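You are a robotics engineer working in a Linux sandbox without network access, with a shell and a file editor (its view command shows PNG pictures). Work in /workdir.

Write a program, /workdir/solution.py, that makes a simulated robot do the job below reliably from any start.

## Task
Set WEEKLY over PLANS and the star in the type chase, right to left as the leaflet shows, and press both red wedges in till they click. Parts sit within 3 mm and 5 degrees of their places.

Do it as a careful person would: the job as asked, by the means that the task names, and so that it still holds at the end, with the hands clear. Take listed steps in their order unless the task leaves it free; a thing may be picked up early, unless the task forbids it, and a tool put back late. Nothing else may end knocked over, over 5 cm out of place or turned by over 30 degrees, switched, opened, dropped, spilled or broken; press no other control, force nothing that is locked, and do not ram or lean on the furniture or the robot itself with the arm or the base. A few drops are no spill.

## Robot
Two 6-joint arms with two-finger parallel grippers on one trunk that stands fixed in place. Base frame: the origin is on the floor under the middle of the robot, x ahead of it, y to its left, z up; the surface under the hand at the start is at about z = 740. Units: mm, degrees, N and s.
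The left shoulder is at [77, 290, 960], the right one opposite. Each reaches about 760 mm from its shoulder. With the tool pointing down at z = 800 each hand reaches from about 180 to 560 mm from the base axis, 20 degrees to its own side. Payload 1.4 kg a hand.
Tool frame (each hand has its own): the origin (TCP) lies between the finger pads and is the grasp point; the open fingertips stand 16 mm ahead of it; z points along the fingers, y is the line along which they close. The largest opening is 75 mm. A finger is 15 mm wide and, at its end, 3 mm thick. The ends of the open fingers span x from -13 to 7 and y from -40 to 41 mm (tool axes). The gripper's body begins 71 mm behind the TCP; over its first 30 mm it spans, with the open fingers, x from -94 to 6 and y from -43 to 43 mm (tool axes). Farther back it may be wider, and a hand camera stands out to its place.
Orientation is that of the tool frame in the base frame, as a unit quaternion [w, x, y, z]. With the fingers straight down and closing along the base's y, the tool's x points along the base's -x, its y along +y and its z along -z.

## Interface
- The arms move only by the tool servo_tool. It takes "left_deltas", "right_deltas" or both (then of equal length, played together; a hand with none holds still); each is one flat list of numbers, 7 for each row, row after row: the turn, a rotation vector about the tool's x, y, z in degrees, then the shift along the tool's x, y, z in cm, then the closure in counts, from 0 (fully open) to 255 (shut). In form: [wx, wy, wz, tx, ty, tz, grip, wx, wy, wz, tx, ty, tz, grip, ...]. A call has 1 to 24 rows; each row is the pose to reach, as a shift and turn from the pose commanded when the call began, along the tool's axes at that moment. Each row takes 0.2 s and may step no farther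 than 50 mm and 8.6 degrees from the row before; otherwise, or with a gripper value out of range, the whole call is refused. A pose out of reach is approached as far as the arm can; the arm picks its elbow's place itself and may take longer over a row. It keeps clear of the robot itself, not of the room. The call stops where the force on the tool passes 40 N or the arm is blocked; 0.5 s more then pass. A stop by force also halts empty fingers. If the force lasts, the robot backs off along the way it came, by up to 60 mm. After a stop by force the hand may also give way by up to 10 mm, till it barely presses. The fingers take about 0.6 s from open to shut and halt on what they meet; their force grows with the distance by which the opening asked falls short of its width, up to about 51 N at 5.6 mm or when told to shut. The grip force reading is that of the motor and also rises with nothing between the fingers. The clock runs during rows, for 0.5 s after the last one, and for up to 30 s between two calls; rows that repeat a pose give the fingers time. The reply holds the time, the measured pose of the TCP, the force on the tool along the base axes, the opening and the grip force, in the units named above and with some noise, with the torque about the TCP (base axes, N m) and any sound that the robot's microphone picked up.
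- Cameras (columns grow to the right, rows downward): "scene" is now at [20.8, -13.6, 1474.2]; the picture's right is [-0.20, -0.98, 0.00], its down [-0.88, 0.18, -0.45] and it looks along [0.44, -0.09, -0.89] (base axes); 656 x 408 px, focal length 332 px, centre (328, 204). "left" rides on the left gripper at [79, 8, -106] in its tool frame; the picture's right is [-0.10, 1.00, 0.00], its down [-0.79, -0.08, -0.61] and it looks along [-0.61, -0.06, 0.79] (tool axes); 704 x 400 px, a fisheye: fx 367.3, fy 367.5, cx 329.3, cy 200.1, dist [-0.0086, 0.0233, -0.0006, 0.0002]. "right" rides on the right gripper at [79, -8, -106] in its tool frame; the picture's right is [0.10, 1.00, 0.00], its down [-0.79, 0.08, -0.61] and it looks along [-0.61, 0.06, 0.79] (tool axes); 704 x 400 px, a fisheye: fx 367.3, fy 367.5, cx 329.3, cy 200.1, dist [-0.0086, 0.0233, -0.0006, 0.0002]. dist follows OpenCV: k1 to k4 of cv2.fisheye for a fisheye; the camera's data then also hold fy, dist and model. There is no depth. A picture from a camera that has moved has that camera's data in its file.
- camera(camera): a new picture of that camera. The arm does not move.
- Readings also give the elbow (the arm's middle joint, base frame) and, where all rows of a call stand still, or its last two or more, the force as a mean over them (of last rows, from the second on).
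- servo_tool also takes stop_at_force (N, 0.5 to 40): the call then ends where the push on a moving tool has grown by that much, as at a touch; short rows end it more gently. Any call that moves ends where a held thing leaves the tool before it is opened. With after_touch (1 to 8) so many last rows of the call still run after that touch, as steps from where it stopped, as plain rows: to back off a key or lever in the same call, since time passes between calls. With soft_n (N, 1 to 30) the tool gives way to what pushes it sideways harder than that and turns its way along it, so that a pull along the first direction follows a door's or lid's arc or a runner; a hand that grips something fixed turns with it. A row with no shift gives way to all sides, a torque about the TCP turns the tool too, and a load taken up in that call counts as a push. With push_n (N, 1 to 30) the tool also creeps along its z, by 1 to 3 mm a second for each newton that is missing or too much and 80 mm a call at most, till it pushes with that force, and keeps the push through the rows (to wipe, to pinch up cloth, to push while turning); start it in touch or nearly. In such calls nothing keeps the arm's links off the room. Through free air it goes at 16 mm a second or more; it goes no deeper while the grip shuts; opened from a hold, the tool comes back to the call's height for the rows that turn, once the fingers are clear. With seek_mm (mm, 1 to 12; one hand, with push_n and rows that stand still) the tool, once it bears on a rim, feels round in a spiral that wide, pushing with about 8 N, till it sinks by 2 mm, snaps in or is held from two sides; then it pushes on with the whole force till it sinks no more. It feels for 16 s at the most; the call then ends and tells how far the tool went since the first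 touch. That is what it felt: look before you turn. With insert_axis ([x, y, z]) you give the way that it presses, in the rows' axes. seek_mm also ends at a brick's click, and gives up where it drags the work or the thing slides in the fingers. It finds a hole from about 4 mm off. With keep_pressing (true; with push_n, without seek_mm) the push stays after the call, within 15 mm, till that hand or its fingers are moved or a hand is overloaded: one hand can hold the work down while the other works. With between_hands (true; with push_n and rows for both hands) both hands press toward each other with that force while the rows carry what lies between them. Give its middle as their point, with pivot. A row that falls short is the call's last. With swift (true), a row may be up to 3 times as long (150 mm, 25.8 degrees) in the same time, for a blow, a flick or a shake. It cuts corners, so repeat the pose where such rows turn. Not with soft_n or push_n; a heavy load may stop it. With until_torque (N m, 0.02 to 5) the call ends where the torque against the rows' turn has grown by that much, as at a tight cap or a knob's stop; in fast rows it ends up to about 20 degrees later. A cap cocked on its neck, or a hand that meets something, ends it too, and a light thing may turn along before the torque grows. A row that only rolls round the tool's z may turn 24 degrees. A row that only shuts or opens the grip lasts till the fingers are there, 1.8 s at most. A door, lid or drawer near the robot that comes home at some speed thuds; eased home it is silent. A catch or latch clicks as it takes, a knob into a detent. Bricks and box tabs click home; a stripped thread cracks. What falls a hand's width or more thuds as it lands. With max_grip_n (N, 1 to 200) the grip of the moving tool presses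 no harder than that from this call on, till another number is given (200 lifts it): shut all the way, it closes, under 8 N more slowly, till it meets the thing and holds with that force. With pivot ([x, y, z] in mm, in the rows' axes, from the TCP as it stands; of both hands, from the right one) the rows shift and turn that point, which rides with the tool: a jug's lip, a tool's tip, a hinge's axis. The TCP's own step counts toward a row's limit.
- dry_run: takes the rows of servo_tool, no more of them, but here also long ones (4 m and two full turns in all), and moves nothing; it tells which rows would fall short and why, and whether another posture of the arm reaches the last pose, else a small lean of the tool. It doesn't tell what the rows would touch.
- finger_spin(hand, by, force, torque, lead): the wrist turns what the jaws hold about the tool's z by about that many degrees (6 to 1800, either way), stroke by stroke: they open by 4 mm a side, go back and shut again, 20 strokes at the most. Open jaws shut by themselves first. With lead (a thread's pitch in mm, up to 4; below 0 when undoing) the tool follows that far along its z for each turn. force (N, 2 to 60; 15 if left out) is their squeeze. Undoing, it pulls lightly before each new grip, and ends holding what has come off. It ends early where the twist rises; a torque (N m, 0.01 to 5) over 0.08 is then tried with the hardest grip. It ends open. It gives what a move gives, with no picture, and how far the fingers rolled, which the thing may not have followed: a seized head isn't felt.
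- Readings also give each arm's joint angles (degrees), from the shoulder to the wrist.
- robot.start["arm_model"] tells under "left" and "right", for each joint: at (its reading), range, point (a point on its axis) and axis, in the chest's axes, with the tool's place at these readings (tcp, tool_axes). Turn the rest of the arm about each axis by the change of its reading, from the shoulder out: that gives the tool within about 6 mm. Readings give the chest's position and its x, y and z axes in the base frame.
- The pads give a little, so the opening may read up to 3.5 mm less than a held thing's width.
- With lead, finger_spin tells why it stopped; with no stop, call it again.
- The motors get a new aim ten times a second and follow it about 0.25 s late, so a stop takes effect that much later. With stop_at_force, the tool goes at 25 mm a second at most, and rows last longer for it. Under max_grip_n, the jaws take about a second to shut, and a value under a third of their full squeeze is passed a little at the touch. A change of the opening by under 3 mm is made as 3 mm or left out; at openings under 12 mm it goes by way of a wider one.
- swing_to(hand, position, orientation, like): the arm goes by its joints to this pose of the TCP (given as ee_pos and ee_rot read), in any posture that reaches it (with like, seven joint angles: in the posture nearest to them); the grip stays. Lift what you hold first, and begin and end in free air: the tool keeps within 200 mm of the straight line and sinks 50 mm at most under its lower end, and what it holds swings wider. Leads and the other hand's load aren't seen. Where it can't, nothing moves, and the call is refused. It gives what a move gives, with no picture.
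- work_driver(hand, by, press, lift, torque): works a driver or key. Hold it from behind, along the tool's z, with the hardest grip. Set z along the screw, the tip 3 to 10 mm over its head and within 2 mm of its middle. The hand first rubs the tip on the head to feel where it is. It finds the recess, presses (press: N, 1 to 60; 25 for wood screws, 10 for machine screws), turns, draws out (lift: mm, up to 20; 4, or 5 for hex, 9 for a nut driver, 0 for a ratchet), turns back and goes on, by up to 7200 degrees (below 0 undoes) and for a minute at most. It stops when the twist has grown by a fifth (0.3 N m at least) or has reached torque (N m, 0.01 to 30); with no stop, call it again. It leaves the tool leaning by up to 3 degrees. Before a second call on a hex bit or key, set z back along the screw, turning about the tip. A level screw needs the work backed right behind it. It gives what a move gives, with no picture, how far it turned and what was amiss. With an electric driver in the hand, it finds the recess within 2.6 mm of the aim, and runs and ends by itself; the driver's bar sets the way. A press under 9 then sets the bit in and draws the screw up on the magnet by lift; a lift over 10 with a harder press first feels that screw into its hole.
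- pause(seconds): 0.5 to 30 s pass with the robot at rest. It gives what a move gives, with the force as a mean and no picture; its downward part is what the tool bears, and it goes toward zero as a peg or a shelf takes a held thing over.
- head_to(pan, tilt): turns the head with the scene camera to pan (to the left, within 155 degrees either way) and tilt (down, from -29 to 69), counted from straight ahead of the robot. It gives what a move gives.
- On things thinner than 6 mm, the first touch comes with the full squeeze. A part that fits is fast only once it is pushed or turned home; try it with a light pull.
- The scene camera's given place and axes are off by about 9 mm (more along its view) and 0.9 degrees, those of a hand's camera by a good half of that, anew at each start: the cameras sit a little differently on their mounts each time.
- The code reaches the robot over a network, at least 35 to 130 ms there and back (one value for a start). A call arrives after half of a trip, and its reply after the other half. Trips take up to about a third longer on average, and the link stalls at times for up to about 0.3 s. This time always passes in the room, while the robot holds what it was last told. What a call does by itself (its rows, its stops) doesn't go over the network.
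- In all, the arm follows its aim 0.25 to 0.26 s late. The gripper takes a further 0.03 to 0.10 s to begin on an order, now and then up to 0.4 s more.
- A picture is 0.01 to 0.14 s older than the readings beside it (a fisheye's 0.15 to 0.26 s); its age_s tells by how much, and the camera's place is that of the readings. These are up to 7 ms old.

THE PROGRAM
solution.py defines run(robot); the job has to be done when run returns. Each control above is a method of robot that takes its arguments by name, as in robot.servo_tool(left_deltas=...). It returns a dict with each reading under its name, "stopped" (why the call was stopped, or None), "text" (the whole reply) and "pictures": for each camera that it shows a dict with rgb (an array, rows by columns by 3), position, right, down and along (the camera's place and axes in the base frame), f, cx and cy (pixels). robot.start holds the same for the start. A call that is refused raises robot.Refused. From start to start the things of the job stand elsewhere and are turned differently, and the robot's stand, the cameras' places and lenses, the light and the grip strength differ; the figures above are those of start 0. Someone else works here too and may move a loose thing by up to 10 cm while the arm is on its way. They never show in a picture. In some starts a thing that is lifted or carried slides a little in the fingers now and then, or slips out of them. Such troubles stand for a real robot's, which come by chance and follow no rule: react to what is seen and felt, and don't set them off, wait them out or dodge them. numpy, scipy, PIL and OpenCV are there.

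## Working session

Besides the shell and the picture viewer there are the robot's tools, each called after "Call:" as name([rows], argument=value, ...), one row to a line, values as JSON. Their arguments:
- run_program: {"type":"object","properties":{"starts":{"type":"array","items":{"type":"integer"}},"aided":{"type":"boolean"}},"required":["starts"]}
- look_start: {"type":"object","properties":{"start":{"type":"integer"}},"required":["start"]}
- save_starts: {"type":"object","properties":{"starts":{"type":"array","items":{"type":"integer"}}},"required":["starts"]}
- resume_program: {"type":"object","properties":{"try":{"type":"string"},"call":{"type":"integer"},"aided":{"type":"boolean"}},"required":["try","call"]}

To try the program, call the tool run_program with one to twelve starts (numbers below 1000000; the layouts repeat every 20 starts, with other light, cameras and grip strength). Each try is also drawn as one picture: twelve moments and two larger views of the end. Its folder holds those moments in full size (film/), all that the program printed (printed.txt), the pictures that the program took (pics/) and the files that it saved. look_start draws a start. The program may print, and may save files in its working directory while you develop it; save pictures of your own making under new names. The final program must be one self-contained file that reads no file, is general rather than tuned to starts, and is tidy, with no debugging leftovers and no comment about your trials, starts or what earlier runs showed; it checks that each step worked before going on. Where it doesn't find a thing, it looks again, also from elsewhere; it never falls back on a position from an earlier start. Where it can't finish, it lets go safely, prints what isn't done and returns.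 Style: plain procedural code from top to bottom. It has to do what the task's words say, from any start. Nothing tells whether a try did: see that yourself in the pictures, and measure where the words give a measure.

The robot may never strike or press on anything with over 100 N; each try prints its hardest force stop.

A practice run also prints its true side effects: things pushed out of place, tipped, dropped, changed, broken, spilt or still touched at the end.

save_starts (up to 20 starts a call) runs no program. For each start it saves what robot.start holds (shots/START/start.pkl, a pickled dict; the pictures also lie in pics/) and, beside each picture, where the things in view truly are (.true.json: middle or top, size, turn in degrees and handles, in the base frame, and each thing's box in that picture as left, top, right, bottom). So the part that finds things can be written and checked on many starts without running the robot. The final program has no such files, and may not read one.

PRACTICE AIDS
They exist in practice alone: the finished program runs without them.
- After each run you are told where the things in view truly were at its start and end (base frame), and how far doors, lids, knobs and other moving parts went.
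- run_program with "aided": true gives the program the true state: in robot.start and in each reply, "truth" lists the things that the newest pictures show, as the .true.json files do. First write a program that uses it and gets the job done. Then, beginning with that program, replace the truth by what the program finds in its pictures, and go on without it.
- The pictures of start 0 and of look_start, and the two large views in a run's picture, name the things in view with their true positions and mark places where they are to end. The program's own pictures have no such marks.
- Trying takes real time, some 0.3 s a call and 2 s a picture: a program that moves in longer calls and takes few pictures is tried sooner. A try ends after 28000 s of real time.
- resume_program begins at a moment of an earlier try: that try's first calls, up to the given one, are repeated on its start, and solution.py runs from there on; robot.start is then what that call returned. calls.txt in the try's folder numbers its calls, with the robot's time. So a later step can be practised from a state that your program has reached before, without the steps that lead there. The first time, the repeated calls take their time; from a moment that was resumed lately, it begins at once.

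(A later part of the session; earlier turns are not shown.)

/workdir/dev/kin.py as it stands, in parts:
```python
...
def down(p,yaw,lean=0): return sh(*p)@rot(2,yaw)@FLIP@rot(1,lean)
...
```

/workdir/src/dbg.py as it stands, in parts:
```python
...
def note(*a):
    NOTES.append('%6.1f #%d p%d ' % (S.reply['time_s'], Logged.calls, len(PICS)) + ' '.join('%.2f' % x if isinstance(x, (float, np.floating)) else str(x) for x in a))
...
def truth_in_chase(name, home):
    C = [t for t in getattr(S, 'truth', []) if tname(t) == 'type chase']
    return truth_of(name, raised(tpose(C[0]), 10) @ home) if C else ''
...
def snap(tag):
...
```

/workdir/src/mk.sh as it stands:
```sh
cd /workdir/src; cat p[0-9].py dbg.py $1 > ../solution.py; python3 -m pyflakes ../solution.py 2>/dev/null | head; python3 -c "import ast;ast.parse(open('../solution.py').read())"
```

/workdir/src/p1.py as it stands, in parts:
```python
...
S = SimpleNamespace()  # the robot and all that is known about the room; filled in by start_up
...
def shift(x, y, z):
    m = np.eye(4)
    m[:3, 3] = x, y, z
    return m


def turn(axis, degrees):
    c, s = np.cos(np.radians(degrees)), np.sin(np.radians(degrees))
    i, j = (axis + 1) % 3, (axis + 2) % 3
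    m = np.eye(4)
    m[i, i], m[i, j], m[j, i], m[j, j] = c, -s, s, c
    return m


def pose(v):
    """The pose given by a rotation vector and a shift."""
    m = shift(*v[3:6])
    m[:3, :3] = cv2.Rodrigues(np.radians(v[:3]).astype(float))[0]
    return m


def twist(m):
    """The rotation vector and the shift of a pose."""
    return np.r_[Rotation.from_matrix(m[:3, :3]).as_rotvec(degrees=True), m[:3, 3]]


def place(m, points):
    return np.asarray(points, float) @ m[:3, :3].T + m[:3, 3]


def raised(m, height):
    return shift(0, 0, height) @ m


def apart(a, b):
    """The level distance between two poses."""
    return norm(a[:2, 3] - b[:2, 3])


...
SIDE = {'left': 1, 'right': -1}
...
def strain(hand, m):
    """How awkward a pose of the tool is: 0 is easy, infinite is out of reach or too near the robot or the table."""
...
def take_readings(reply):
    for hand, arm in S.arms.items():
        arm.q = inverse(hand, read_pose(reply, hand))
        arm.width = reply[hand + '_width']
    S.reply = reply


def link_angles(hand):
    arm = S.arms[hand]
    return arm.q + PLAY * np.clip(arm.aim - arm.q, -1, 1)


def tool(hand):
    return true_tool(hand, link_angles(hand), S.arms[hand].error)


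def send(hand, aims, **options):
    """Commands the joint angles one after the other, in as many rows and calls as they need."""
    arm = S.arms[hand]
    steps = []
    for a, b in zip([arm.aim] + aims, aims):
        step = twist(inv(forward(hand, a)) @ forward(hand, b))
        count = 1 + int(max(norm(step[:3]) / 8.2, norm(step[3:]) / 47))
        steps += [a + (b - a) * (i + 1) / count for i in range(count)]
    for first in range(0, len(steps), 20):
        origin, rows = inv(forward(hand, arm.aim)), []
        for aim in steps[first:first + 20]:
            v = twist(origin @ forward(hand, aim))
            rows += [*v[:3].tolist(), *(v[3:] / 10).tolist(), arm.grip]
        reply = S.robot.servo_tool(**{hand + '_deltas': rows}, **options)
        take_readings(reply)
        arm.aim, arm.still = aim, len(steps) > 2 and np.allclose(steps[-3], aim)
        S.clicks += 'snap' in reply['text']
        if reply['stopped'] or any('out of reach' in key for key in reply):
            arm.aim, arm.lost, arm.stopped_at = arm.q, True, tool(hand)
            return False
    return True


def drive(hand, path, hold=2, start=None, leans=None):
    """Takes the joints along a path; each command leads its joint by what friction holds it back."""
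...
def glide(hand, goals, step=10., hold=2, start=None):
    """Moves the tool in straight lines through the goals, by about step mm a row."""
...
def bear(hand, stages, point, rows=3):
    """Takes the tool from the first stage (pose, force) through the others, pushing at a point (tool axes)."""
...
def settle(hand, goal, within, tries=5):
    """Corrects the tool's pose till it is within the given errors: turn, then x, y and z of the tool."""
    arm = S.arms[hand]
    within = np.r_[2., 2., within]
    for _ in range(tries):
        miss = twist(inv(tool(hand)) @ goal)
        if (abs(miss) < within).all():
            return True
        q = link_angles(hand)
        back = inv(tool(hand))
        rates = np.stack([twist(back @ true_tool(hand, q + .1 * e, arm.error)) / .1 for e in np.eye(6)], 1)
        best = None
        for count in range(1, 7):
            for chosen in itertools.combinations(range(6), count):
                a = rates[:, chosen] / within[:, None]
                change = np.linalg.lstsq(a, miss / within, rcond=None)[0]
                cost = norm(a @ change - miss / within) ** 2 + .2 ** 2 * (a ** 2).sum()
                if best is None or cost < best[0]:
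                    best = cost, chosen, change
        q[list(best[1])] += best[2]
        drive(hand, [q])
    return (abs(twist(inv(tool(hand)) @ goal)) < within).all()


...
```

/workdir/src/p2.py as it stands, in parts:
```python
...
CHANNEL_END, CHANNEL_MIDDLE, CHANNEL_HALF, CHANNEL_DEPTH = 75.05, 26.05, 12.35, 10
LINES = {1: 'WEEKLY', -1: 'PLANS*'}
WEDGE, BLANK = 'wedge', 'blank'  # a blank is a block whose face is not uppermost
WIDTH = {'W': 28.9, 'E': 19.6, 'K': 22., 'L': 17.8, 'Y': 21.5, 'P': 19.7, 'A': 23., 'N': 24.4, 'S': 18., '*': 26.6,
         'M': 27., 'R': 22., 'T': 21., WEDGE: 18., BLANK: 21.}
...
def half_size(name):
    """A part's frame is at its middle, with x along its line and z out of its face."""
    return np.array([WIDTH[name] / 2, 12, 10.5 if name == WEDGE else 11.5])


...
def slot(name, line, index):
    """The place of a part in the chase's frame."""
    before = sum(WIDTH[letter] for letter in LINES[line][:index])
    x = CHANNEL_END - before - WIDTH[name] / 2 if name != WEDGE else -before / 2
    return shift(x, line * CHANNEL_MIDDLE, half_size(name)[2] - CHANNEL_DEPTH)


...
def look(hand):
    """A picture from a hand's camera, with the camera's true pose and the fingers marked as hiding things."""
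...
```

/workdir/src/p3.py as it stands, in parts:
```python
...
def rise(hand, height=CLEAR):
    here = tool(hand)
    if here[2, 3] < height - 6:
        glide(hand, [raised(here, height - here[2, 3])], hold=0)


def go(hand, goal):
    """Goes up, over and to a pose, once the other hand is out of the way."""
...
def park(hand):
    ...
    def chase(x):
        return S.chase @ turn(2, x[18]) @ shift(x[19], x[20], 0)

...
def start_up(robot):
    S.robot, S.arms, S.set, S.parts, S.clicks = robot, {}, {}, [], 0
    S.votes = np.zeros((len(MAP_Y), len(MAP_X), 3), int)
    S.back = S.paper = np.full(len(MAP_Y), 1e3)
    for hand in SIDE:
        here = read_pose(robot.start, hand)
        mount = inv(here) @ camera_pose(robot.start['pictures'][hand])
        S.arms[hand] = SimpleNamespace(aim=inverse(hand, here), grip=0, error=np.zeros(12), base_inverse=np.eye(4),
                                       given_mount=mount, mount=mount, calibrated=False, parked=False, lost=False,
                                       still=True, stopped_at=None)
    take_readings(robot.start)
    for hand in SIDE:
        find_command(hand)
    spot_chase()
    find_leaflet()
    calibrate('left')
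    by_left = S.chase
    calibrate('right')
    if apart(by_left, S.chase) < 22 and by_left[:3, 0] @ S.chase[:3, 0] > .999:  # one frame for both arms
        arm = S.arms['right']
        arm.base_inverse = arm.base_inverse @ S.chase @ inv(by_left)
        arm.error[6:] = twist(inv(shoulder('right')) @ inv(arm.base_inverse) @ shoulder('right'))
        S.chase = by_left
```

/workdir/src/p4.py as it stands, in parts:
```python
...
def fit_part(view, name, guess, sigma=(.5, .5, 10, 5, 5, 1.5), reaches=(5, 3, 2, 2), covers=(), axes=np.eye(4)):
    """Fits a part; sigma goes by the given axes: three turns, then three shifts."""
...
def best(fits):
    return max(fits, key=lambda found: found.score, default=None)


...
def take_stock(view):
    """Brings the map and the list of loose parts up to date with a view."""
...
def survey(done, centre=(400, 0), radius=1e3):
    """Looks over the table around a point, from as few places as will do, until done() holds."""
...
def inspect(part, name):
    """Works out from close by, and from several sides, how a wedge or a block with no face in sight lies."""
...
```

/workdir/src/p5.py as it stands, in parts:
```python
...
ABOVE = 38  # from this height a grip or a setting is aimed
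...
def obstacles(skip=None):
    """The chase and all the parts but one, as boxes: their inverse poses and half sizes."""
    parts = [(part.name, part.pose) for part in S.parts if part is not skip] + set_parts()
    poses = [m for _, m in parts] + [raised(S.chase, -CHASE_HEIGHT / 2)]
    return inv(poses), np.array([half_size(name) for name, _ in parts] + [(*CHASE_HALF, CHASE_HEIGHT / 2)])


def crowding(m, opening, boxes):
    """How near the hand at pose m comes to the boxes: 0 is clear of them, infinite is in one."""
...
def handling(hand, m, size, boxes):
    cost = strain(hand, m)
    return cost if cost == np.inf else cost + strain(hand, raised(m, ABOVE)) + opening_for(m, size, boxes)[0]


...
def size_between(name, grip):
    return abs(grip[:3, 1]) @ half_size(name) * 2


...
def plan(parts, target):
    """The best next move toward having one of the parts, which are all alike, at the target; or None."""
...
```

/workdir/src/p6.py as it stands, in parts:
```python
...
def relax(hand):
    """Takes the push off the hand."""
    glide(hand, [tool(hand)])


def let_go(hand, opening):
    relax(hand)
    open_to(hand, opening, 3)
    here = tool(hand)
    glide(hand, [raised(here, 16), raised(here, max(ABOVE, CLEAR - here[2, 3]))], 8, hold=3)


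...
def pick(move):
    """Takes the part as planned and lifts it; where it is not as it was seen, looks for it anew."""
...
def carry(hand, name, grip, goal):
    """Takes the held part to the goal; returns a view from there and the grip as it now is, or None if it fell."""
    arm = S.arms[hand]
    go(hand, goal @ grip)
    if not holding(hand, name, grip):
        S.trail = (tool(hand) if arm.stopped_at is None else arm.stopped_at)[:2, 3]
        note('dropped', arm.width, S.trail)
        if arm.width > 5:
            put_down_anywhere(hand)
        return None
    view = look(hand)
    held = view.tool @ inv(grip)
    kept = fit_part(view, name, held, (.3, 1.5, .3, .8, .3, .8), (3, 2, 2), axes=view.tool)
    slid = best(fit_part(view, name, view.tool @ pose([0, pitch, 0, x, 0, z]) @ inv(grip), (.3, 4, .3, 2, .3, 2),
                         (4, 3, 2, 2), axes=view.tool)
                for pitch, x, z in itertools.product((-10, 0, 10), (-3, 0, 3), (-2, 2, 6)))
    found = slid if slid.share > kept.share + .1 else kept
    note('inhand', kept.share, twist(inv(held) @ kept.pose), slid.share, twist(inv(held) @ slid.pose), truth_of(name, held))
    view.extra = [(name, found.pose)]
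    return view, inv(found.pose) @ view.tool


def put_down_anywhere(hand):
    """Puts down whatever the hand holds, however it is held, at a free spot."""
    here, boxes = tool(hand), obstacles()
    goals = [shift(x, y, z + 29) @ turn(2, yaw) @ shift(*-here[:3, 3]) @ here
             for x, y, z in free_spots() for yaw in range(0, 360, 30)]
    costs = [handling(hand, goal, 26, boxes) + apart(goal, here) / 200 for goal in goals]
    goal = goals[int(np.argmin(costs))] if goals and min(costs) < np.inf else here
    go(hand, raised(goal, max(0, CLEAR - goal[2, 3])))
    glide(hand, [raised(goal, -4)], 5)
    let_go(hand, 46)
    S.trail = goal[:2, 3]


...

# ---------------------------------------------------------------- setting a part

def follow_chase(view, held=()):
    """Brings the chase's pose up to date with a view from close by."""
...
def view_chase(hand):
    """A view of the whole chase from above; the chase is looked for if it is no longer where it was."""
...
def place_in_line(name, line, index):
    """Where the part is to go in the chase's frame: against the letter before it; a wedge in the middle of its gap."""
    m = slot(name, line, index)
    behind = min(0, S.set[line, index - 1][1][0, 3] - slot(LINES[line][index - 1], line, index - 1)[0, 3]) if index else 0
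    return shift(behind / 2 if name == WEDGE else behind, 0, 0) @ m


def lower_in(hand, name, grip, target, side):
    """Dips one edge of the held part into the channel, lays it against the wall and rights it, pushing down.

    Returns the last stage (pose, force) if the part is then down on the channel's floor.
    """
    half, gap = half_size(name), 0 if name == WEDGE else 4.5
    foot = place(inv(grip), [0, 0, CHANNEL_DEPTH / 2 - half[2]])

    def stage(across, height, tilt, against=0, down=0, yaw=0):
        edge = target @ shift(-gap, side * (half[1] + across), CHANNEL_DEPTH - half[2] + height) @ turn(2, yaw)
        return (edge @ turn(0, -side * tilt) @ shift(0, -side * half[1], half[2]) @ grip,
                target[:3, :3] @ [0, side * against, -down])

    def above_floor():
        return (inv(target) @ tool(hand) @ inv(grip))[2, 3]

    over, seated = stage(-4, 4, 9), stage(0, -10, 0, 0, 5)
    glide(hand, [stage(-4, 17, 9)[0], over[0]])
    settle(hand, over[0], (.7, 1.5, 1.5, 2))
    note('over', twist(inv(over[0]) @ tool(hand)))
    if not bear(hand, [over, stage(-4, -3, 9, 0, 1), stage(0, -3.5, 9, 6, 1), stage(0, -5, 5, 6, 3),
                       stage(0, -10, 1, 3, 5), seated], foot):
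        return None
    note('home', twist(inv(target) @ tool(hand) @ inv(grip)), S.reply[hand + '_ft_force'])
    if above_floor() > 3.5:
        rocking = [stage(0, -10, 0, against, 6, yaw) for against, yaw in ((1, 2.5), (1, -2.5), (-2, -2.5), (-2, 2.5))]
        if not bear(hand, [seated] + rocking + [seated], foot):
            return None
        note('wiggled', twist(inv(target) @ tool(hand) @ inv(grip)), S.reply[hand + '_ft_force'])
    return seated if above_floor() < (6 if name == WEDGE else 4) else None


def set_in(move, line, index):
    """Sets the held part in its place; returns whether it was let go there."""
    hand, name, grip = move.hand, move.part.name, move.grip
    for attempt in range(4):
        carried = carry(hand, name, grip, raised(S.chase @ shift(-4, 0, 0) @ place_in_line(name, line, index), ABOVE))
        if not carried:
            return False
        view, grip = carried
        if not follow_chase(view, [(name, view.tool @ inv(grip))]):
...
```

```bash
cd /workdir; grep -E "=====|sight|down|grip|not there|crowd" runs/010_start1/notes.txt | cut -c1-150 | head -80
```

```text
 157.4 #71 p29 ===== W left 2.18 [  0.2   0.4 -26.9 330.  336.  757.6] lean 17.59 None
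 165.2 #74 p30 sight 0.57 [-0.1  0.2 -0.  -1.  -0.   1. ] T[[-0.1  2.3 -0.4 -0.6] tilt 0]
 173.7 #80 p30 down [-0.3 -0.4  0.5 -2.4  0.9 -0.6]
 175.0 #81 p30 grip 23.00 [-0.3 -0.4  0.5 -2.2  1.2 -0.7]
 225.0 #110 p34 ===== E right 1.20 [   0.4    0.2  150.   444.9 -386.2  757.1] lean 0.30 None
 236.6 #115 p35 sight 0.68 [-0.2  1.3  0.7  2.5  0.7  2. ] T[[-0.8 -1.4 -2.7 -1.1] tilt 0]
 241.5 #118 p35 down [-0.  -0.5  0.4 -0.7 -0.2 -0.3]
 242.9 #119 p35 grip 23.20 [ 0.  -0.4  0.4 -0.5  0.2 -0.2]
 293.4 #146 p39 ===== E left 6.18 [  0.1  -0.4 118.4 433.6 386.3 757.1] lean 12.27 None
 310.7 #153 p40 sight 0.67 [ 0.4 -1.1 -0.1 -1.5  0.8  2.5] T[[ 0.8  0.1 -0.6 -1.5] tilt 0]
 315.3 #156 p40 down [-0.3  0.2  0.   1.1  0.3 -0.3]
 316.7 #157 p40 grip 23.00 [-0.3  0.   0.2  1.1  0.4 -0.2]
 393.4 #201 p45 ===== K right 1.32 [   0.1    0.1  -78.1  310.7 -371.3  758.6] lean 6.12 None
 405.2 #206 p46 sight 0.68 [-0.3 -0.6  0.4 -1.5 -5.1  1.7] T[[-0.3  0.2  4.7 -2.2] tilt 0]
 410.1 #209 p46 down [ 0.3 -0.2  0.3 -1.3 -0.7  1.3]
 411.5 #210 p46 grip 23.20 [ 0.2  0.1  0.1 -1.4 -1.   1.1]
 435.1 #223 p48 ===== L right 1.17 [  -0.1   -0.     8.9  310.2 -318.4  758.9] lean 5.98 None
 441.1 #226 p49 sight 0.61 [-0.1  0.2 -0.3 -6.1 -0.3  2. ] T[[-0.6  5.1  1.9 -2.8] tilt 0]
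 444.7 #228 p49 down [ 0.1  0.4 -0.   0.6  0.7  0. ]
 446.1 #229 p49 grip 23.20 [ 0.1  0.4 -0.3  0.9  0.9  0.3]
 468.5 #241 p51 ===== Y right 2.71 [  0.3  -0.2  96.4 331.7 172.9 757.7] lean 18.32 None
 476.9 #244 p52 sight 0.72 [ 0.1 -0.2  0.5  3.7 -1.8  1.7] T[[ 0.1 -2.8  0.4 -1.4] tilt 0]
 485.4 #250 p52 down [ 0.2 -0.4 -0.2 -5.4 -2.7 -7.3]
 498.0 #256 p53 ===== Y right 2.84 [  0.3  -0.4  97.  333.7 174.5 757.1] lean 18.42 None
 506.9 #259 p54 sight 0.71 [ 0.3 -0.1 -0.5  0.7 -0.   2.7] T[[ 0.5 -1.1  0.7 -1.8] tilt 0]
 513.9 #264 p54 down [ 0.2  0.  -0.1  2.8  1.2  2.8]
 515.3 #265 p54 grip 23.20 [ 0.2  0.  -0.1  2.7  1.   2.7]
 542.6 #280 p56 ===== P left 2.17 [  0.1   0.6  20.  397.5 340.2 758.7] lean 17.38 None
 556.3 #286 p57 sight 0.72 [-0.1 -2.3  0.6 -0.2  0.8 -0. ] T[[ 0.4  0.5 -1.1 -0.7] tilt 0]
 560.9 #289 p57 down [ 0.1  0.3 -0.3  1.1 -0.7  1.1]
 562.3 #290 p57 grip 23.20 [ 0.1  0.3  0.1  1.  -0.4  1.1]
 587.1 #305 p59 ===== L right 10.00 [   0.2   -0.    96.6  232.9 -216.5  760.4] lean 30.14 None
 600.6 #310 p60 sight 0.69 [-0.   0.1  0.1  2.3  1.4  1.3] T[[ 0.3 -0.3 -5.7 -3.7] tilt 0]
 609.0 #316 p60 down [ 0.3 -0.1 -0.  -1.3 -2.  -0.4]
 610.4 #317 p60 grip 23.20 [ 0.2 -0.1 -0.2 -0.4 -1.8 -0.2]
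 696.7 #362 p65 ===== L right 1.64 [  -0.2   -0.1  -54.5  403.8 -209.3  757.3] lean 5.83 None
 701.1 #364 p66 sight 0.64 [ 0.1  0.1 -0.3 -2.4 -2.   1.5] T[[ 0.8  0.7  3.5 -0.8] tilt 0]
 704.9 #366 p66 down [-0.1 -0.   0.4 -0.5  0.5  0.1]
 706.2 #367 p66 grip 23.20 [-0.   0.1  0.4 -0.2  0.1  0.4]
 722.4 #377 p68 ===== A right 2.44 [  -0.1    0.   121.2  349.3 -345.2  759.5] lean 0.10 None
 725.9 #379 p69 sight 0.69 [ 0.5  0.4 -0.  -1.8 -0.   1. ] T[[-0.1  0.5 -4.6 -2.4] tilt 0]
 730.7 #382 p69 down [-0.2  0.3  0.3 -0.4 -0.4  0.1]
 732.1 #383 p69 grip 23.20 [-0.4  0.4  0.4 -0.5 -0.2 -0. ]
 754.9 #394 p71 ===== A right 1.58 [ -0.    0.1 -55.9 376.5 -59.4 762.9] lean 6.07 None
 765.7 #398 p72 sight 0.68 [ 0.4 -0.3  0.3 -1.1 -0.9 -0.5] T[[ 0.6  0.3  2.1 -0.4] tilt 0]
 769.3 #400 p72 down [-0.1 -0.4 -0.  -0.2 -0.4 -1.4]
 770.6 #401 p72 grip 23.20 [-0.3 -0.2  0.  -0.6  0.6 -1.3]
 787.7 #412 p74 ===== N left 2.17 [  0.2  -0.1 -25.7 358.7 246.1 756.1] lean 18.07 None
 800.8 #417 p75 sight 0.65 [-1.  -0.2 -0.1 -3.2 -2.3  3.5] T[[ 0.8  2.2  0.6 -1.5] tilt 0]
 806.4 #421 p75 down [ 0.5  0.4 -0.2  1.2 -0.2  0.9]
 807.8 #422 p75 grip 23.00 [ 0.5  0.4 -0.2  1.   0.   0.8]
 827.6 #434 p77 ===== S right 1.67 [  -0.4    0.    39.8  390.1 -278.2  758.4] lean 12.16 None
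 841.5 #440 p78 sight 0.72 [ 0.3 -0.3  0.3 -0.   0.4  0.4] T[[-0.1  4.3  0.2 -0.8] tilt 0]
 845.2 #442 p78 down [ 0.2 -0.2  0.1  0.9 -0.  -1.1]
 846.6 #443 p78 grip 23.20 [ 0.  -0.1  0.1  0.9  0.6  0.1]
 867.1 #454 p80 ===== * left 2.14 [  0.3  -0.1 -36.  352.2 384.2 757.6] lean 11.99 None
 881.0 #459 p81 sight 0.76 [-0.8  0.3  0.1 -0.3 -0.9  0.3] T[[-0.1  1.6  0.3  0.1] tilt 0]
 885.6 #462 p81 down [-0.1  0.1  0.  -0.8  0.2  0.4]
 887.0 #463 p81 grip 23.20 [-0.   0.2  0.  -0.4  0.2  0.7]
 934.2 #489 p86 ===== wedge left 2.00 [  0.    0.2 -16.9 265.3 232.9 756.6] lean 6.19 None
 940.9 #492 p87 sight 0.75 [ 0.1  1.3 -0.  -2.4 -0.5  1. ] T[[179.9   3.1   0.8  -1.5] tilt 0]
 944.4 #494 p87 down [-0.2  0.3  0.   1.  -0.3  0.2]
 945.8 #495 p87 grip 23.20 [-0.1  0.3  0.2  0.3 -1.   0.1]
 979.9 #514 p91 ===== wedge left 3.24 [ -0.   -0.  -38.5 218.8 206.6 757.1] lean 11.95 None
 986.6 #517 p92 sight 0.71 [-0.   0.3 -0.9 -0.8 -0.1 -1.1] T[[-179.5    2.9    1.1    0. ] tilt 0]
 993.7 #522 p92 down [ 0.  -0.8  0.3 -1.6 -0.6 -2.7]
 995.1 #523 p92 grip 23.20 [-0.2 -0.9  0.3 -1.7 -0.7 -2.8]
1044.6 #548 p97 ===== wedge right 3.10 [  0.    0.  122.6 325.6  12.9 760.8] lean 0.02 None
1065.6 #555 p98 sight 0.51 [ 0.1  1.1  1.9 -3.4 -1.7 -0.1] T[[ 0.5 -1.5 -0.4  0.3] tilt 0]
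1069.4 #557 p98 down [ 0.3 -0.2  0.  -0.2  0.5 -1.1]
1070.7 #558 p98 grip 23.30 [ 0.3 -0.2  0.  -0.2  0.4 -1. ]
```

```bash
cd /workdir; grep -hE "RESULT|press" runs/010_start1/notes.txt runs/010_start10/notes.txt | cut -c14-170
```

```text
34 RESULT W 0.51 [-0.1 -0.  -0.1 -0.1  0.6  0.6] 0.55 [ 0.8  0.1  0.6 -0.5  0.8  1. ] T[[-0.  -0.4 -1.1  0.5] tilt 0]
39 RESULT E 0.72 [-0.1  0.2  0.1 -4.3  0.1  0.4] 0.73 [ 0.1  0.1  0.1 -3.9  0.1  1.1] T[[-0.  -5.  -0.4  0.5] tilt 0]
45 RESULT E 0.50 [-1.   0.1  0.1 -0.6  0.4  0.8] 0.59 [ 0.7  6.2 -0.  -3.7  1.   4.1] T[[-0.  -2.6 -0.6  0.5] tilt 0]
48 RESULT K 0.65 [-0.3  0.3 -0.2 -0.2  0.7  0.6] 0.66 [-1.   0.1 -0.3 -0.7  0.5  1.7] T[[-0.  -0.6  0.4  0.5] tilt 0]
51 RESULT L 0.59 [-0.4  1.   0.3 -1.3  0.2  0.3] 0.61 [-0.8  1.2  0.3 -1.6  0.2  0.9] T[[-0.  -0.7 -0.2  0.5] tilt 0]
56 RESULT Y 0.52 [ 0.1 -0.3  0.2 -1.9  0.2  0.6] 0.55 [ 0.4 -0.1  0.6 -3.2  0.2  1.9] T[[-0.  -1.3  0.5  0.5] tilt 0]
59 RESULT P 0.44 [-0.8 -1.   0.9 -0.7 -0.2  0.9] 0.53 [-1.9 -2.1  0.3 -1.8 -0.3  2.4] T[[-1.  -0.9 -0.7  0.5] tilt 0]
68 RESULT L 0.62 [ 0.4  1.1 -0.1 -1.   0.4  0.3] 0.65 [ 1.3  1.6  0.2 -1.1  0.6  0.4] T[[-0.  -1.6 -0.5  0.5] tilt 0]
71 RESULT A 0.20 [ 0.   0.   0.4 -2.4  0.2 -0. ] 0.66 [ 1.1 -1.  -0.3 -7.7  0.5  2.7] T[[-0.  -9.2 -0.4  0.5] tilt 0]
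74 RESULT A 0.61 [-0.  -0.2 -0.2 -1.7  0.5  0.4] 0.65 [ 1.2 -0.6  0.1 -2.1  0.6  1.6] T[[-0.  -2.  -0.6  0.5] tilt 0]
77 RESULT N 0.59 [-0.1 -1.1 -0.1 -1.1 -0.2  0.1] 0.59 [-0.5 -1.4 -0.3 -1.1 -0.3  0.1] T[[-1.  -1.3 -0.3  0.5] tilt 0]
80 RESULT S 0.66 [-0.2  0.1  0.5 -2.8 -0.  -0.3] 0.72 [-1.3  0.3  0.5 -2.6 -0.2 -0.7] T[[ 1.  -3.1 -0.1  0.5] tilt 0]
84 RESULT * 0.62 [-0.4 -0.5  0.1 -1.2  0.1 -0.1] 0.63 [-0.8 -0.8  0.1 -1.3  0.1  0.1] T[[-0.  -1.6 -0.2  0.5] tilt 0]
88 press 10 [ 0.4  0.1 -0.   0.1 -0.4  1.2] [1.3, 0.4, 7.6]
88 press 20 [ 0.3  0.1 -0.1  0.3 -0.8  0.8] [-0.5, 0.2, 10.6]
88 press 35 [ 0.5  0.1  0.1 -0.   0.4  0.3] [0.1, -0.5, 15.5]
88 press 50 [ 0.4  0.1  0.2 -0.3  1.  -1.5] [-1.5, 0.8, 22.1]
88 press 65 [ 0.3  0.8  0.2  0.1  0.9 -2.5] [-4.3, 3.0, 25.1]
89 RESULT wedge 0.54 [-0.2  2.5 -0.2 -1.8 -0.1  0.1] 0.66 [-2.1  3.5 -1.  -2.2 -0.3  0.7] T[[179.   -1.    0.4   0.5] tilt 0]
93 press 10 [ 0.2 -0.3  0.1  1.1  0.1 -1.4] [0.0, -0.4, 6.1]
93 press 20 [ 0.2 -0.4  0.1  1.3  0.2 -2.3] [-0.2, 0.5, 8.9]
93 press 35 [ 0.1 -0.3  0.2  1.1  0.8 -2.7] [-2.6, 1.9, 14.7]
93 press 50 [ 0.2  0.  -0.   1.  -0.2 -4.4] [-1.4, 1.2, 20.0]
93 press 65 [ 0.   0.8  0.2  1.6  0.9 -5. ] [-2.6, 2.8, 23.7]
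94 RESULT wedge 0.56 [ 0.3  0.6  0.5 -1.3 -0.   0.1] 0.73 [ 0.1  4.9  0.3 -2.5  0.   0.8] T[[-180.    -1.     0.1    0.5] tilt 0]
105 press 10 [-0.   0.7  0.  -1.5  0.4 -0.7] [-1.8, -1.5, 8.2]
105 press 20 [ 0.   0.8  0.  -1.6  0.3 -1.7] [-3.0, -1.9, 14.1]
105 press 35 [ 0.1  1.   0.  -1.9  0.7 -3.5] [-5.2, -4.8, 23.4]
105 press 50 [ 0.7  1.2 -0.  -2.   2.5 -7.8] [-7.3, -5.3, 30.5]
105 press 65 [ 0.8  1.7  0.1 -1.4  2.7 -9.5] [-8.6, -6.6, 37.8]
106 RESULT wedge 0.66 [-0.3  0.8  0.5 -1.2  0.1 -0.5] 0.70 [ 0.1  1.2  0.8 -0.8  0.2 -1.4] T[[ 1.  -0.4 -0.3  0.5] tilt 0]
107 RESULT W 0.56 [-1.   0.   0.1 -0.2  0.1  0. ] 0.66 [ 4.   1.2 -0.  -0.4  1.  -0.3] T[[ 0.  -0.5 -0.2  0.5] tilt 0]
107 RESULT E 0.58 [ 0.8 -0.  -0.2 -0.2 -0.   0.2] 0.76 [ 4.   0.2 -0.3  0.1  0.4  1.4] T[[ 0.  -0.3 -0.3  0.5] tilt 0]
107 RESULT E 0.61 [ 0.8  0.   0.  -1.3  0.2  0.2] 0.79 [ 4.2  1.8  0.3 -0.9  0.7  1.2] T[[ 0.   0.2 -0.   0.5] tilt 0]
107 RESULT K 0.62 [ 0.5  0.2 -0.  -0.3  0.3  0.1] 0.75 [ 0.7  2.7  0.4 -0.   0.   2. ] T[[ 0.  -0.3 -0.3  0.5] tilt 0]
107 RESULT L 0.56 [ 0.   0.2 -0.3 -0.8  0.1  0.1] 0.67 [-2.   2.   0.2 -0.6 -0.4  1.3] T[[ 0.  -0.9  0.   0.5] tilt 0]
107 RESULT Y 0.72 [ 0.8  0.1 -0.3 -1.3  0.3  0. ] 0.82 [ 3.5 -0.8 -1.1  0.3  0.3  2.3] T[[ 0.  -1.1 -0.3  0.5] tilt 0]
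107 RESULT P 0.44 [ 0.2  0.1 -0.  -1.9  0.2  0. ] 0.54 [ 1.1  3.8  0.4 -2.4  0.6  0.6] T[[ 0.  -0.  -0.   0.5] tilt 0]
107 RESULT L 0.66 [-2.  -0.2  0.5 -0.7  0.1 -0.3] 0.72 [-1.8 -2.1  0.3 -0.3  0.2 -0.2] T[[ 0.  -0.4  0.3  0.5] tilt 0]
107 RESULT A 0.65 [-1.9  0.   0.4 -1.3  0.1 -0.1] 0.72 [-0.2  0.3  0.  -1.2  0.5  0.6] T[[ 0.  -1.2 -0.   0.5] tilt 0]
107 RESULT N 0.63 [-1.2 -0.1  0.2 -1.1 -0.3  0.2] 0.75 [-1.  -0.4  0.1 -0.1  0.   2.6] T[[ 0.  -1.6 -0.2  0.5] tilt 0]
107 RESULT S 0.60 [-0.7 -0.1  0.2 -1.1 -0.  -0.2] 0.75 [-3.2 -2.2  0.3 -0.9 -0.5 -0.4] T[[ 0.  -0.9  0.2  0.5] tilt 0]
107 RESULT * 0.74 [-0.7 -0.3  0.5 -1.1  0.1  0. ] 0.83 [-0.8 -0.9  0.5 -0.8  0.2  0.3] T[[ 0.  -1.3 -0.   0.5] tilt 0]
107 RESULT wedge 0.65 [-0.1 -0.   0.3 -1.   0.1  0.2] 0.72 [ 2.9 -0.4 -1.6 -1.2  0.8 -0.2] T[[-180.    -0.5    0.     0.5] tilt 0]
107 RESULT wedge 0.43 [ 0.2  0.   0.2 -1.5 -0.   0.1] 0.54 [ 3.5  0.6  1.  -1.3  0.5  0.8] T[[ 1.  -0.4 -0.3  0.5] tilt 0]
37 RESULT W 0.65 [-0.4 -0.1  0.4 -1.2 -0.4 -0.3] 0.65 [-1.2 -0.2  0.1 -1.1 -0.5 -0.4] T[[ 1.  -2.2 -0.   0.5] tilt 0]
41 RESULT E 0.63 [ 0.4 -1.   0.3 -0.5 -0.3  0.5] 0.66 [ 0.  -2.   0.3 -0.9 -0.2  2. ] T[[-0.  -0.7  0.4  0.5] tilt 0]
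44 RESULT E 0.52 [ 0.2 -0.3 -0.2 -3.2  0.3  0.3] 0.55 [ 2.4 -1.1  0.  -3.5  0.6  1.3] T[[-0.  -3.9  0.9  0.5] tilt 0]
49 RESULT K 0.55 [-0.3 -0.6 -0.2 -2.4  0.4  0.3] 0.59 [-0.2 -6.2 -0.1 -1.6  0.4  1. ] T[[-0.  -3.   0.2  0.5] tilt 0]
```

```bash
cd /workdir/src; python3 - <<'E'
s=open('p2.py').read()
s=s.replace("before = sum(WIDTH[letter] for letter in LINES[line][:index])","before = sum(WIDTH[letter] + .2 for letter in LINES[line][:index])")
open('p2.py','w').write(s)

s=open('p1.py').read()
s=s.replace("""        S.clicks += 'snap' in reply['text']
""","")
s=s.replace("""    S.reply = reply
""","""    S.reply = reply
    S.clicked = S.clicked or 'snap' in reply['text']
""")
s=s.replace("""        drive(hand, [q])
    return (abs""","""        drive(hand, [q])
        note('settle', miss, q - before, link_angles(hand) - before, arm.aim - arm.q) if _ >= 2 else 0
    return (abs""").replace("""        q = link_angles(hand)
        back =""","""        q = link_angles(hand)
        before = link_angles(hand)
        back =""")
open('p1.py','w').write(s)
s=open('p3.py').read()
s=s.replace("S.parts, S.clicks = robot, {}, {}, [], 0","S.parts, S.clicked = robot, {}, {}, [], False")
open('p3.py','w').write(s)

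s=open('p6.py').read()
old=s[s.index('def put_down_anywhere('):s.index('# ---------------------------------------------------------------- setting')]
new='''def expect(name, m):
    """Notes a part that should now lie about there, unless a view has already shown what it is."""
    near = [part for part in S.parts if apart(part.pose, m) < 22]
    if all(part.name == BLANK for part in near):
        S.parts = [part for part in S.parts if apart(part.pose, m) >= 22]
        S.parts.append(SimpleNamespace(name=name, pose=near[0].pose if near else m, sure=False, score=0, distance=1e3))
    S.trail = m[:2, 3]


def lay_down(hand, name, goal, rest, opening):
    """Lowers the tool to the goal and lets go, unless something is in the way there."""
    glide(hand, [raised(goal, 8)])
    glide(hand, [raised(goal, -2.5)], 4)
    note('put', twist(inv(goal) @ tool(hand)))
    if tool(hand)[2, 3] > goal[2, 3] + 11:
        expect(BLANK, rest)
        return False
    let_go(hand, opening)
    take_stock(look(hand))
    expect(name, rest)
    return True


def put_down_anywhere(hand, name):
    """Puts down what the hand holds, however it is held, at a free spot."""
    for _ in range(3):
        rise(hand)
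        here, boxes = tool(hand), obstacles()
        options = [(shift(x, y, z + 26) @ turn(2, yaw) @ shift(*-here[:3, 3]) @ here, shift(x, y, z + 12))
                   for x, y, z in free_spots() for yaw in range(0, 360, 30)]
        costs = [handling(hand, goal, 26, boxes) + apart(goal, here) / 200 for goal, _ in options]
        if min(costs, default=np.inf) < np.inf:
            goal, rest = options[int(np.argmin(costs))]
            go(hand, raised(goal, ABOVE + 12))
            if lay_down(hand, name, goal, rest, min(75, S.arms[hand].width + 18)):
                return
    raise RuntimeError('there is no room to put a part down')


def put_down(move):
    hand, name = move.hand, move.part.name
    carried = carry(hand, name, move.grip, raised(move.let_go, ABOVE + 12))
    if carried and not lay_down(hand, name, move.let_go @ carried[1], move.rest, size_between(name, move.grip) + 14):
        put_down_anywhere(hand, name)


'''
s=s.replace(old,new)
s=s.replace("""            put_down_anywhere(hand)
        return None""","""            put_down_anywhere(hand, name)
        return None""")

old=s[s.index('def lower_in('):]
new='''def lower_in(hand, name, grip, target, side):
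    """Dips one edge of the held part into the channel, lays it against the wall and rights it, pushing down.

    Returns the last stage (pose, force) if the part is then down on the channel's floor.
    """
    half, gap = half_size(name), 0 if name == WEDGE else 4.5

    def stage(across, height, tilt, against=0, down=0, yaw=0):
        edge = target @ shift(-gap, side * (half[1] + across), CHANNEL_DEPTH - half[2] + height) @ turn(2, yaw)
        return (edge @ turn(0, -side * tilt) @ shift(0, -side * half[1], half[2]) @ grip,
                target[:3, :3] @ [0, side * against, -down])

    def above_floor():
        return (inv(target) @ tool(hand) @ inv(grip))[2, 3]

    over, seated = stage(-4, 4, 9), stage(0, -10, 0, 0, 5)
    glide(hand, [stage(-4, 17, 9)[0], over[0]])
    settle(hand, over[0], (.7, 1.5, 1.5, 2))
    note('over', twist(inv(over[0]) @ tool(hand)))
    if not bear(hand, [over, stage(-4, -3, 9, 0, 1), stage(0, -3.5, 9, 6, 1), stage(0, -5, 5, 6, 3),
                       stage(0, -10, 1, 3, 5), seated], foot_of(grip)):
        return None
    note('home', twist(inv(target) @ tool(hand) @ inv(grip)), S.reply[hand + '_ft_force'])
    if above_floor() > 3.5:
        rocking = [stage(0, -10, 0, against, 6, yaw) for against, yaw in ((1, 2.5), (1, -2.5), (-2, -2.5), (-2, 2.5))]
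        if not bear(hand, [seated] + rocking + [seated], foot_of(grip)):
            return None
        note('wiggled', twist(inv(target) @ tool(hand) @ inv(grip)), S.reply[hand + '_ft_force'])
    return seated if above_floor() < (6.5 if name == WEDGE else 5) else None


def foot_of(grip):
    """The point, in the tool's axes, at which a held part bears on the channel."""
    return place(inv(grip), [0, 0, -6])


def press_home(hand, grip, last):
    """Presses the held wedge down, harder and harder, till it clicks."""
    S.clicked = False
    for force in 12, 17, 22, 27, 32, 36:
        stage = last[0], S.chase[:3, :3] @ [0, 0, -force]
        moved, last = bear(hand, [last, stage], foot_of(grip)), stage
        note('press', force, twist(inv(last[0]) @ tool(hand)), S.reply[hand + '_ft_force'])
        if S.clicked or not moved:
            break
    return S.clicked


def set_in(move, line, index):
    """Sets the held part in its place; returns whether it was let go there."""
    hand, name, grip = move.hand, move.part.name, move.grip
    for attempt in range(4):
        carried = carry(hand, name, grip, raised(S.chase @ shift(-4, 0, 0) @ place_in_line(name, line, index), ABOVE))
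        if not carried:
            return False
        view, grip = carried
        if not follow_chase(view, [(name, view.tool @ inv(grip))]):
            view_chase(hand)
            continue
        target = S.chase @ place_in_line(name, line, index)
        if strain(hand, target @ grip) + crowding(target @ grip, 24, obstacles()) == np.inf:
            note('bad grip', twist(grip))
            break
        sides = sorted((1, -1), key=lambda side: strain(hand, target @ turn(0, -side * 9) @ grip) - .1 * side * line)
        last = lower_in(hand, name, grip, target, sides[attempt % 2])
        if last and name != WEDGE:
            home = S.chase @ slot(name, line, index) @ grip
            bear(hand, [last] + [(home, S.chase[:3, :3] @ [push, 0, -1.5]) for push in (3, 6)], foot_of(grip))
            note('slide', twist(inv(home @ inv(grip)) @ tool(hand) @ inv(grip)), S.reply[hand + '_ft_force'])
        if last and (name != WEDGE or press_home(hand, grip, last)):
            let_go(hand, 40)
            S.trail = target[:2, 3]
            return True
        relax(hand)
    put_down_anywhere(hand, name)
    return False


def seen_in_place(view, name, line, index):
    """The part's pose in the chase's frame, if the view shows it down in its channel and near its place."""
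    home = slot(name, line, index)
    others = [(other, S.chase @ m) for key, (other, m) in S.set.items() if key != (line, index)]
    covers = [(other, m) for other, m in others
              if norm(m[:3, 3] - view.camera[:3, 3]) < norm((S.chase @ home)[:3, 3] - view.camera[:3, 3])]
    seated = best(fit_part(view, name, S.chase @ shift(x, 0, 0) @ home, (1, 1, 1, 3, .5, .6), (4, 3, 2, 2), covers,
                           S.chase) for x in (2, 0, -2, -5))
    free = best(fit_part(view, name, shift(0, 0, z) @ seated.pose, (5, 5, 5, 3, 3, 3), (5, 3, 2, 2), covers, S.chase)
                for z in (0, 4, 9))
    note('RESULT', name, seated.share, twist(inv(S.chase @ home) @ seated.pose), free.share, twist(inv(S.chase @ home) @ free.pose), truth_in_chase(name, home))
    view.extra = getattr(view, 'extra', []) + [(name, seated.pose)]
    off, m = twist(inv(S.chase @ home) @ free.pose), inv(S.chase) @ seated.pose
    askew = free.share > seated.share + .15 and (norm(off[:3]) > 8 or norm(off[4:]) > 5)
    if seated.share > .28 and not askew and m[0, 3] > home[0, 3] - (2.8 if index >= 5 else 7):
        return m


def confirm(view, line, index):
    """Checks a part that has been set, if need be in a second view; one that is amiss counts as loose again."""
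    name = S.set[line, index][0]
    m = seen_in_place(view, name, line, index)
    if m is None:
        view = view_chase(view.hand)
        m = seen_in_place(view, name, line, index)
    if m is None:
        del S.set[line, index]
        S.trail = (S.chase @ slot(name, line, index))[:2, 3]
        take_stock(view)
    else:
        S.set[line, index] = name, m
    return m is not None


# ---------------------------------------------------------------- the job

PLACES = ([(name, line, index) for line, letters in LINES.items() for index, name in enumerate(letters)]
          + [(WEDGE, line, len(letters)) for line, letters in LINES.items()])


def loose(name):
    return [part for part in S.parts if part.name == name]


def all_found():
    names = [name for name, _, _ in PLACES]
    return all(len(loose(name)) >= names.count(name) for name in names)


def find(name):
    """The loose parts of that name whose poses are known; they are looked for where there are none."""
    centre = (400, 0) if S.trail is None else S.trail
    for radius in (0, 1e3) if S.trail is None else (0, 70, 160, 1e3):
        if radius:
            survey(lambda: loose(name), centre, radius)
        blanks = loose(BLANK) if name != WEDGE and (radius > 70 or S.trail is None) else []
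        blanks = sorted(blanks, key=lambda part: norm(part.pose[:2, 3] - centre) * (S.trail is not None) - part.score)
        for part in loose(name) + [part for part in blanks if norm(part.pose[:2, 3] - centre) < (radius or 1e3)]:
            if not any(other.sure for other in loose(name)) and any(part is other for other in S.parts):
                inspect(part, name)
        sure = [part for part in loose(name) if part.sure]
        if sure:
            return sure
    raise RuntimeError(f'the {name} is not to be found')


def fill(name, line, index):
    """Gets one part into its place, by as many moves as that takes."""
    S.trail = None
    for _ in range(14):
        parts = find(name)
        move = plan(parts, S.chase @ slot(name, line, index))
        if move is None:
            note('no move', name, len(parts))
            S.trail = parts[0].pose[:2, 3]
            S.parts = [other for other in S.parts if all(apart(other.pose, part.pose) > 60 for part in parts)]
            continue
        note('=====', name, move.hand, move.cost, twist(move.pose), 'lean', np.degrees(np.arccos(-(move.pose @ move.grip)[2, 2])), None if move.rest is None else twist(move.let_go))
        if not pick(move):
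            continue
        if move.rest is not None:
            put_down(move)
        elif set_in(move, line, index):
            S.set[line, index] = name, slot(name, line, index)
            view = look(move.hand)
            if name == WEDGE or confirm(view if follow_chase(view) else view_chase(move.hand), line, index):
                return
    raise RuntimeError(f'the {name} of {LINES[line]} could not be set')


def set_all(places):
    """Fills the places that are still open, till a last look shows all of them filled."""
    for _ in range(3):
        for name, line, index in places:
            if (line, index) not in S.set:
                snap(name.replace('*', 'star') + str(line * 10 + line * index))
                fill(name, line, index)
        view = view_chase(min(SIDE, key=lambda hand: S.arms[hand].parked))
        if all([confirm(view, line, index) for _, line, index in places]):
            return
    raise RuntimeError('the letters do not stay in their places')


def run_job(robot):
    start_up(robot)
    survey(all_found)
    go_on()


def go_on():
    set_all(PLACES[:-2])
    for name, line, index in PLACES[-2:]:
        if (line, index) not in S.set:
            snap(name + str(line * 10 + line * index))
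            fill(name, line, index)
    view = view_chase(min(SIDE, key=lambda hand: S.arms[hand].parked))
    for name, line, index in PLACES:
        if seen_in_place(view, name, line, index) is None:
            print(f'not sure that the {name} of {LINES[line]} sits in its place')
    for hand in SIDE:
        park(hand)


'''
s=s.replace(old,new)
open('p6.py','w').write(s)
E
sh mk.sh
```

```text
(no output)
```

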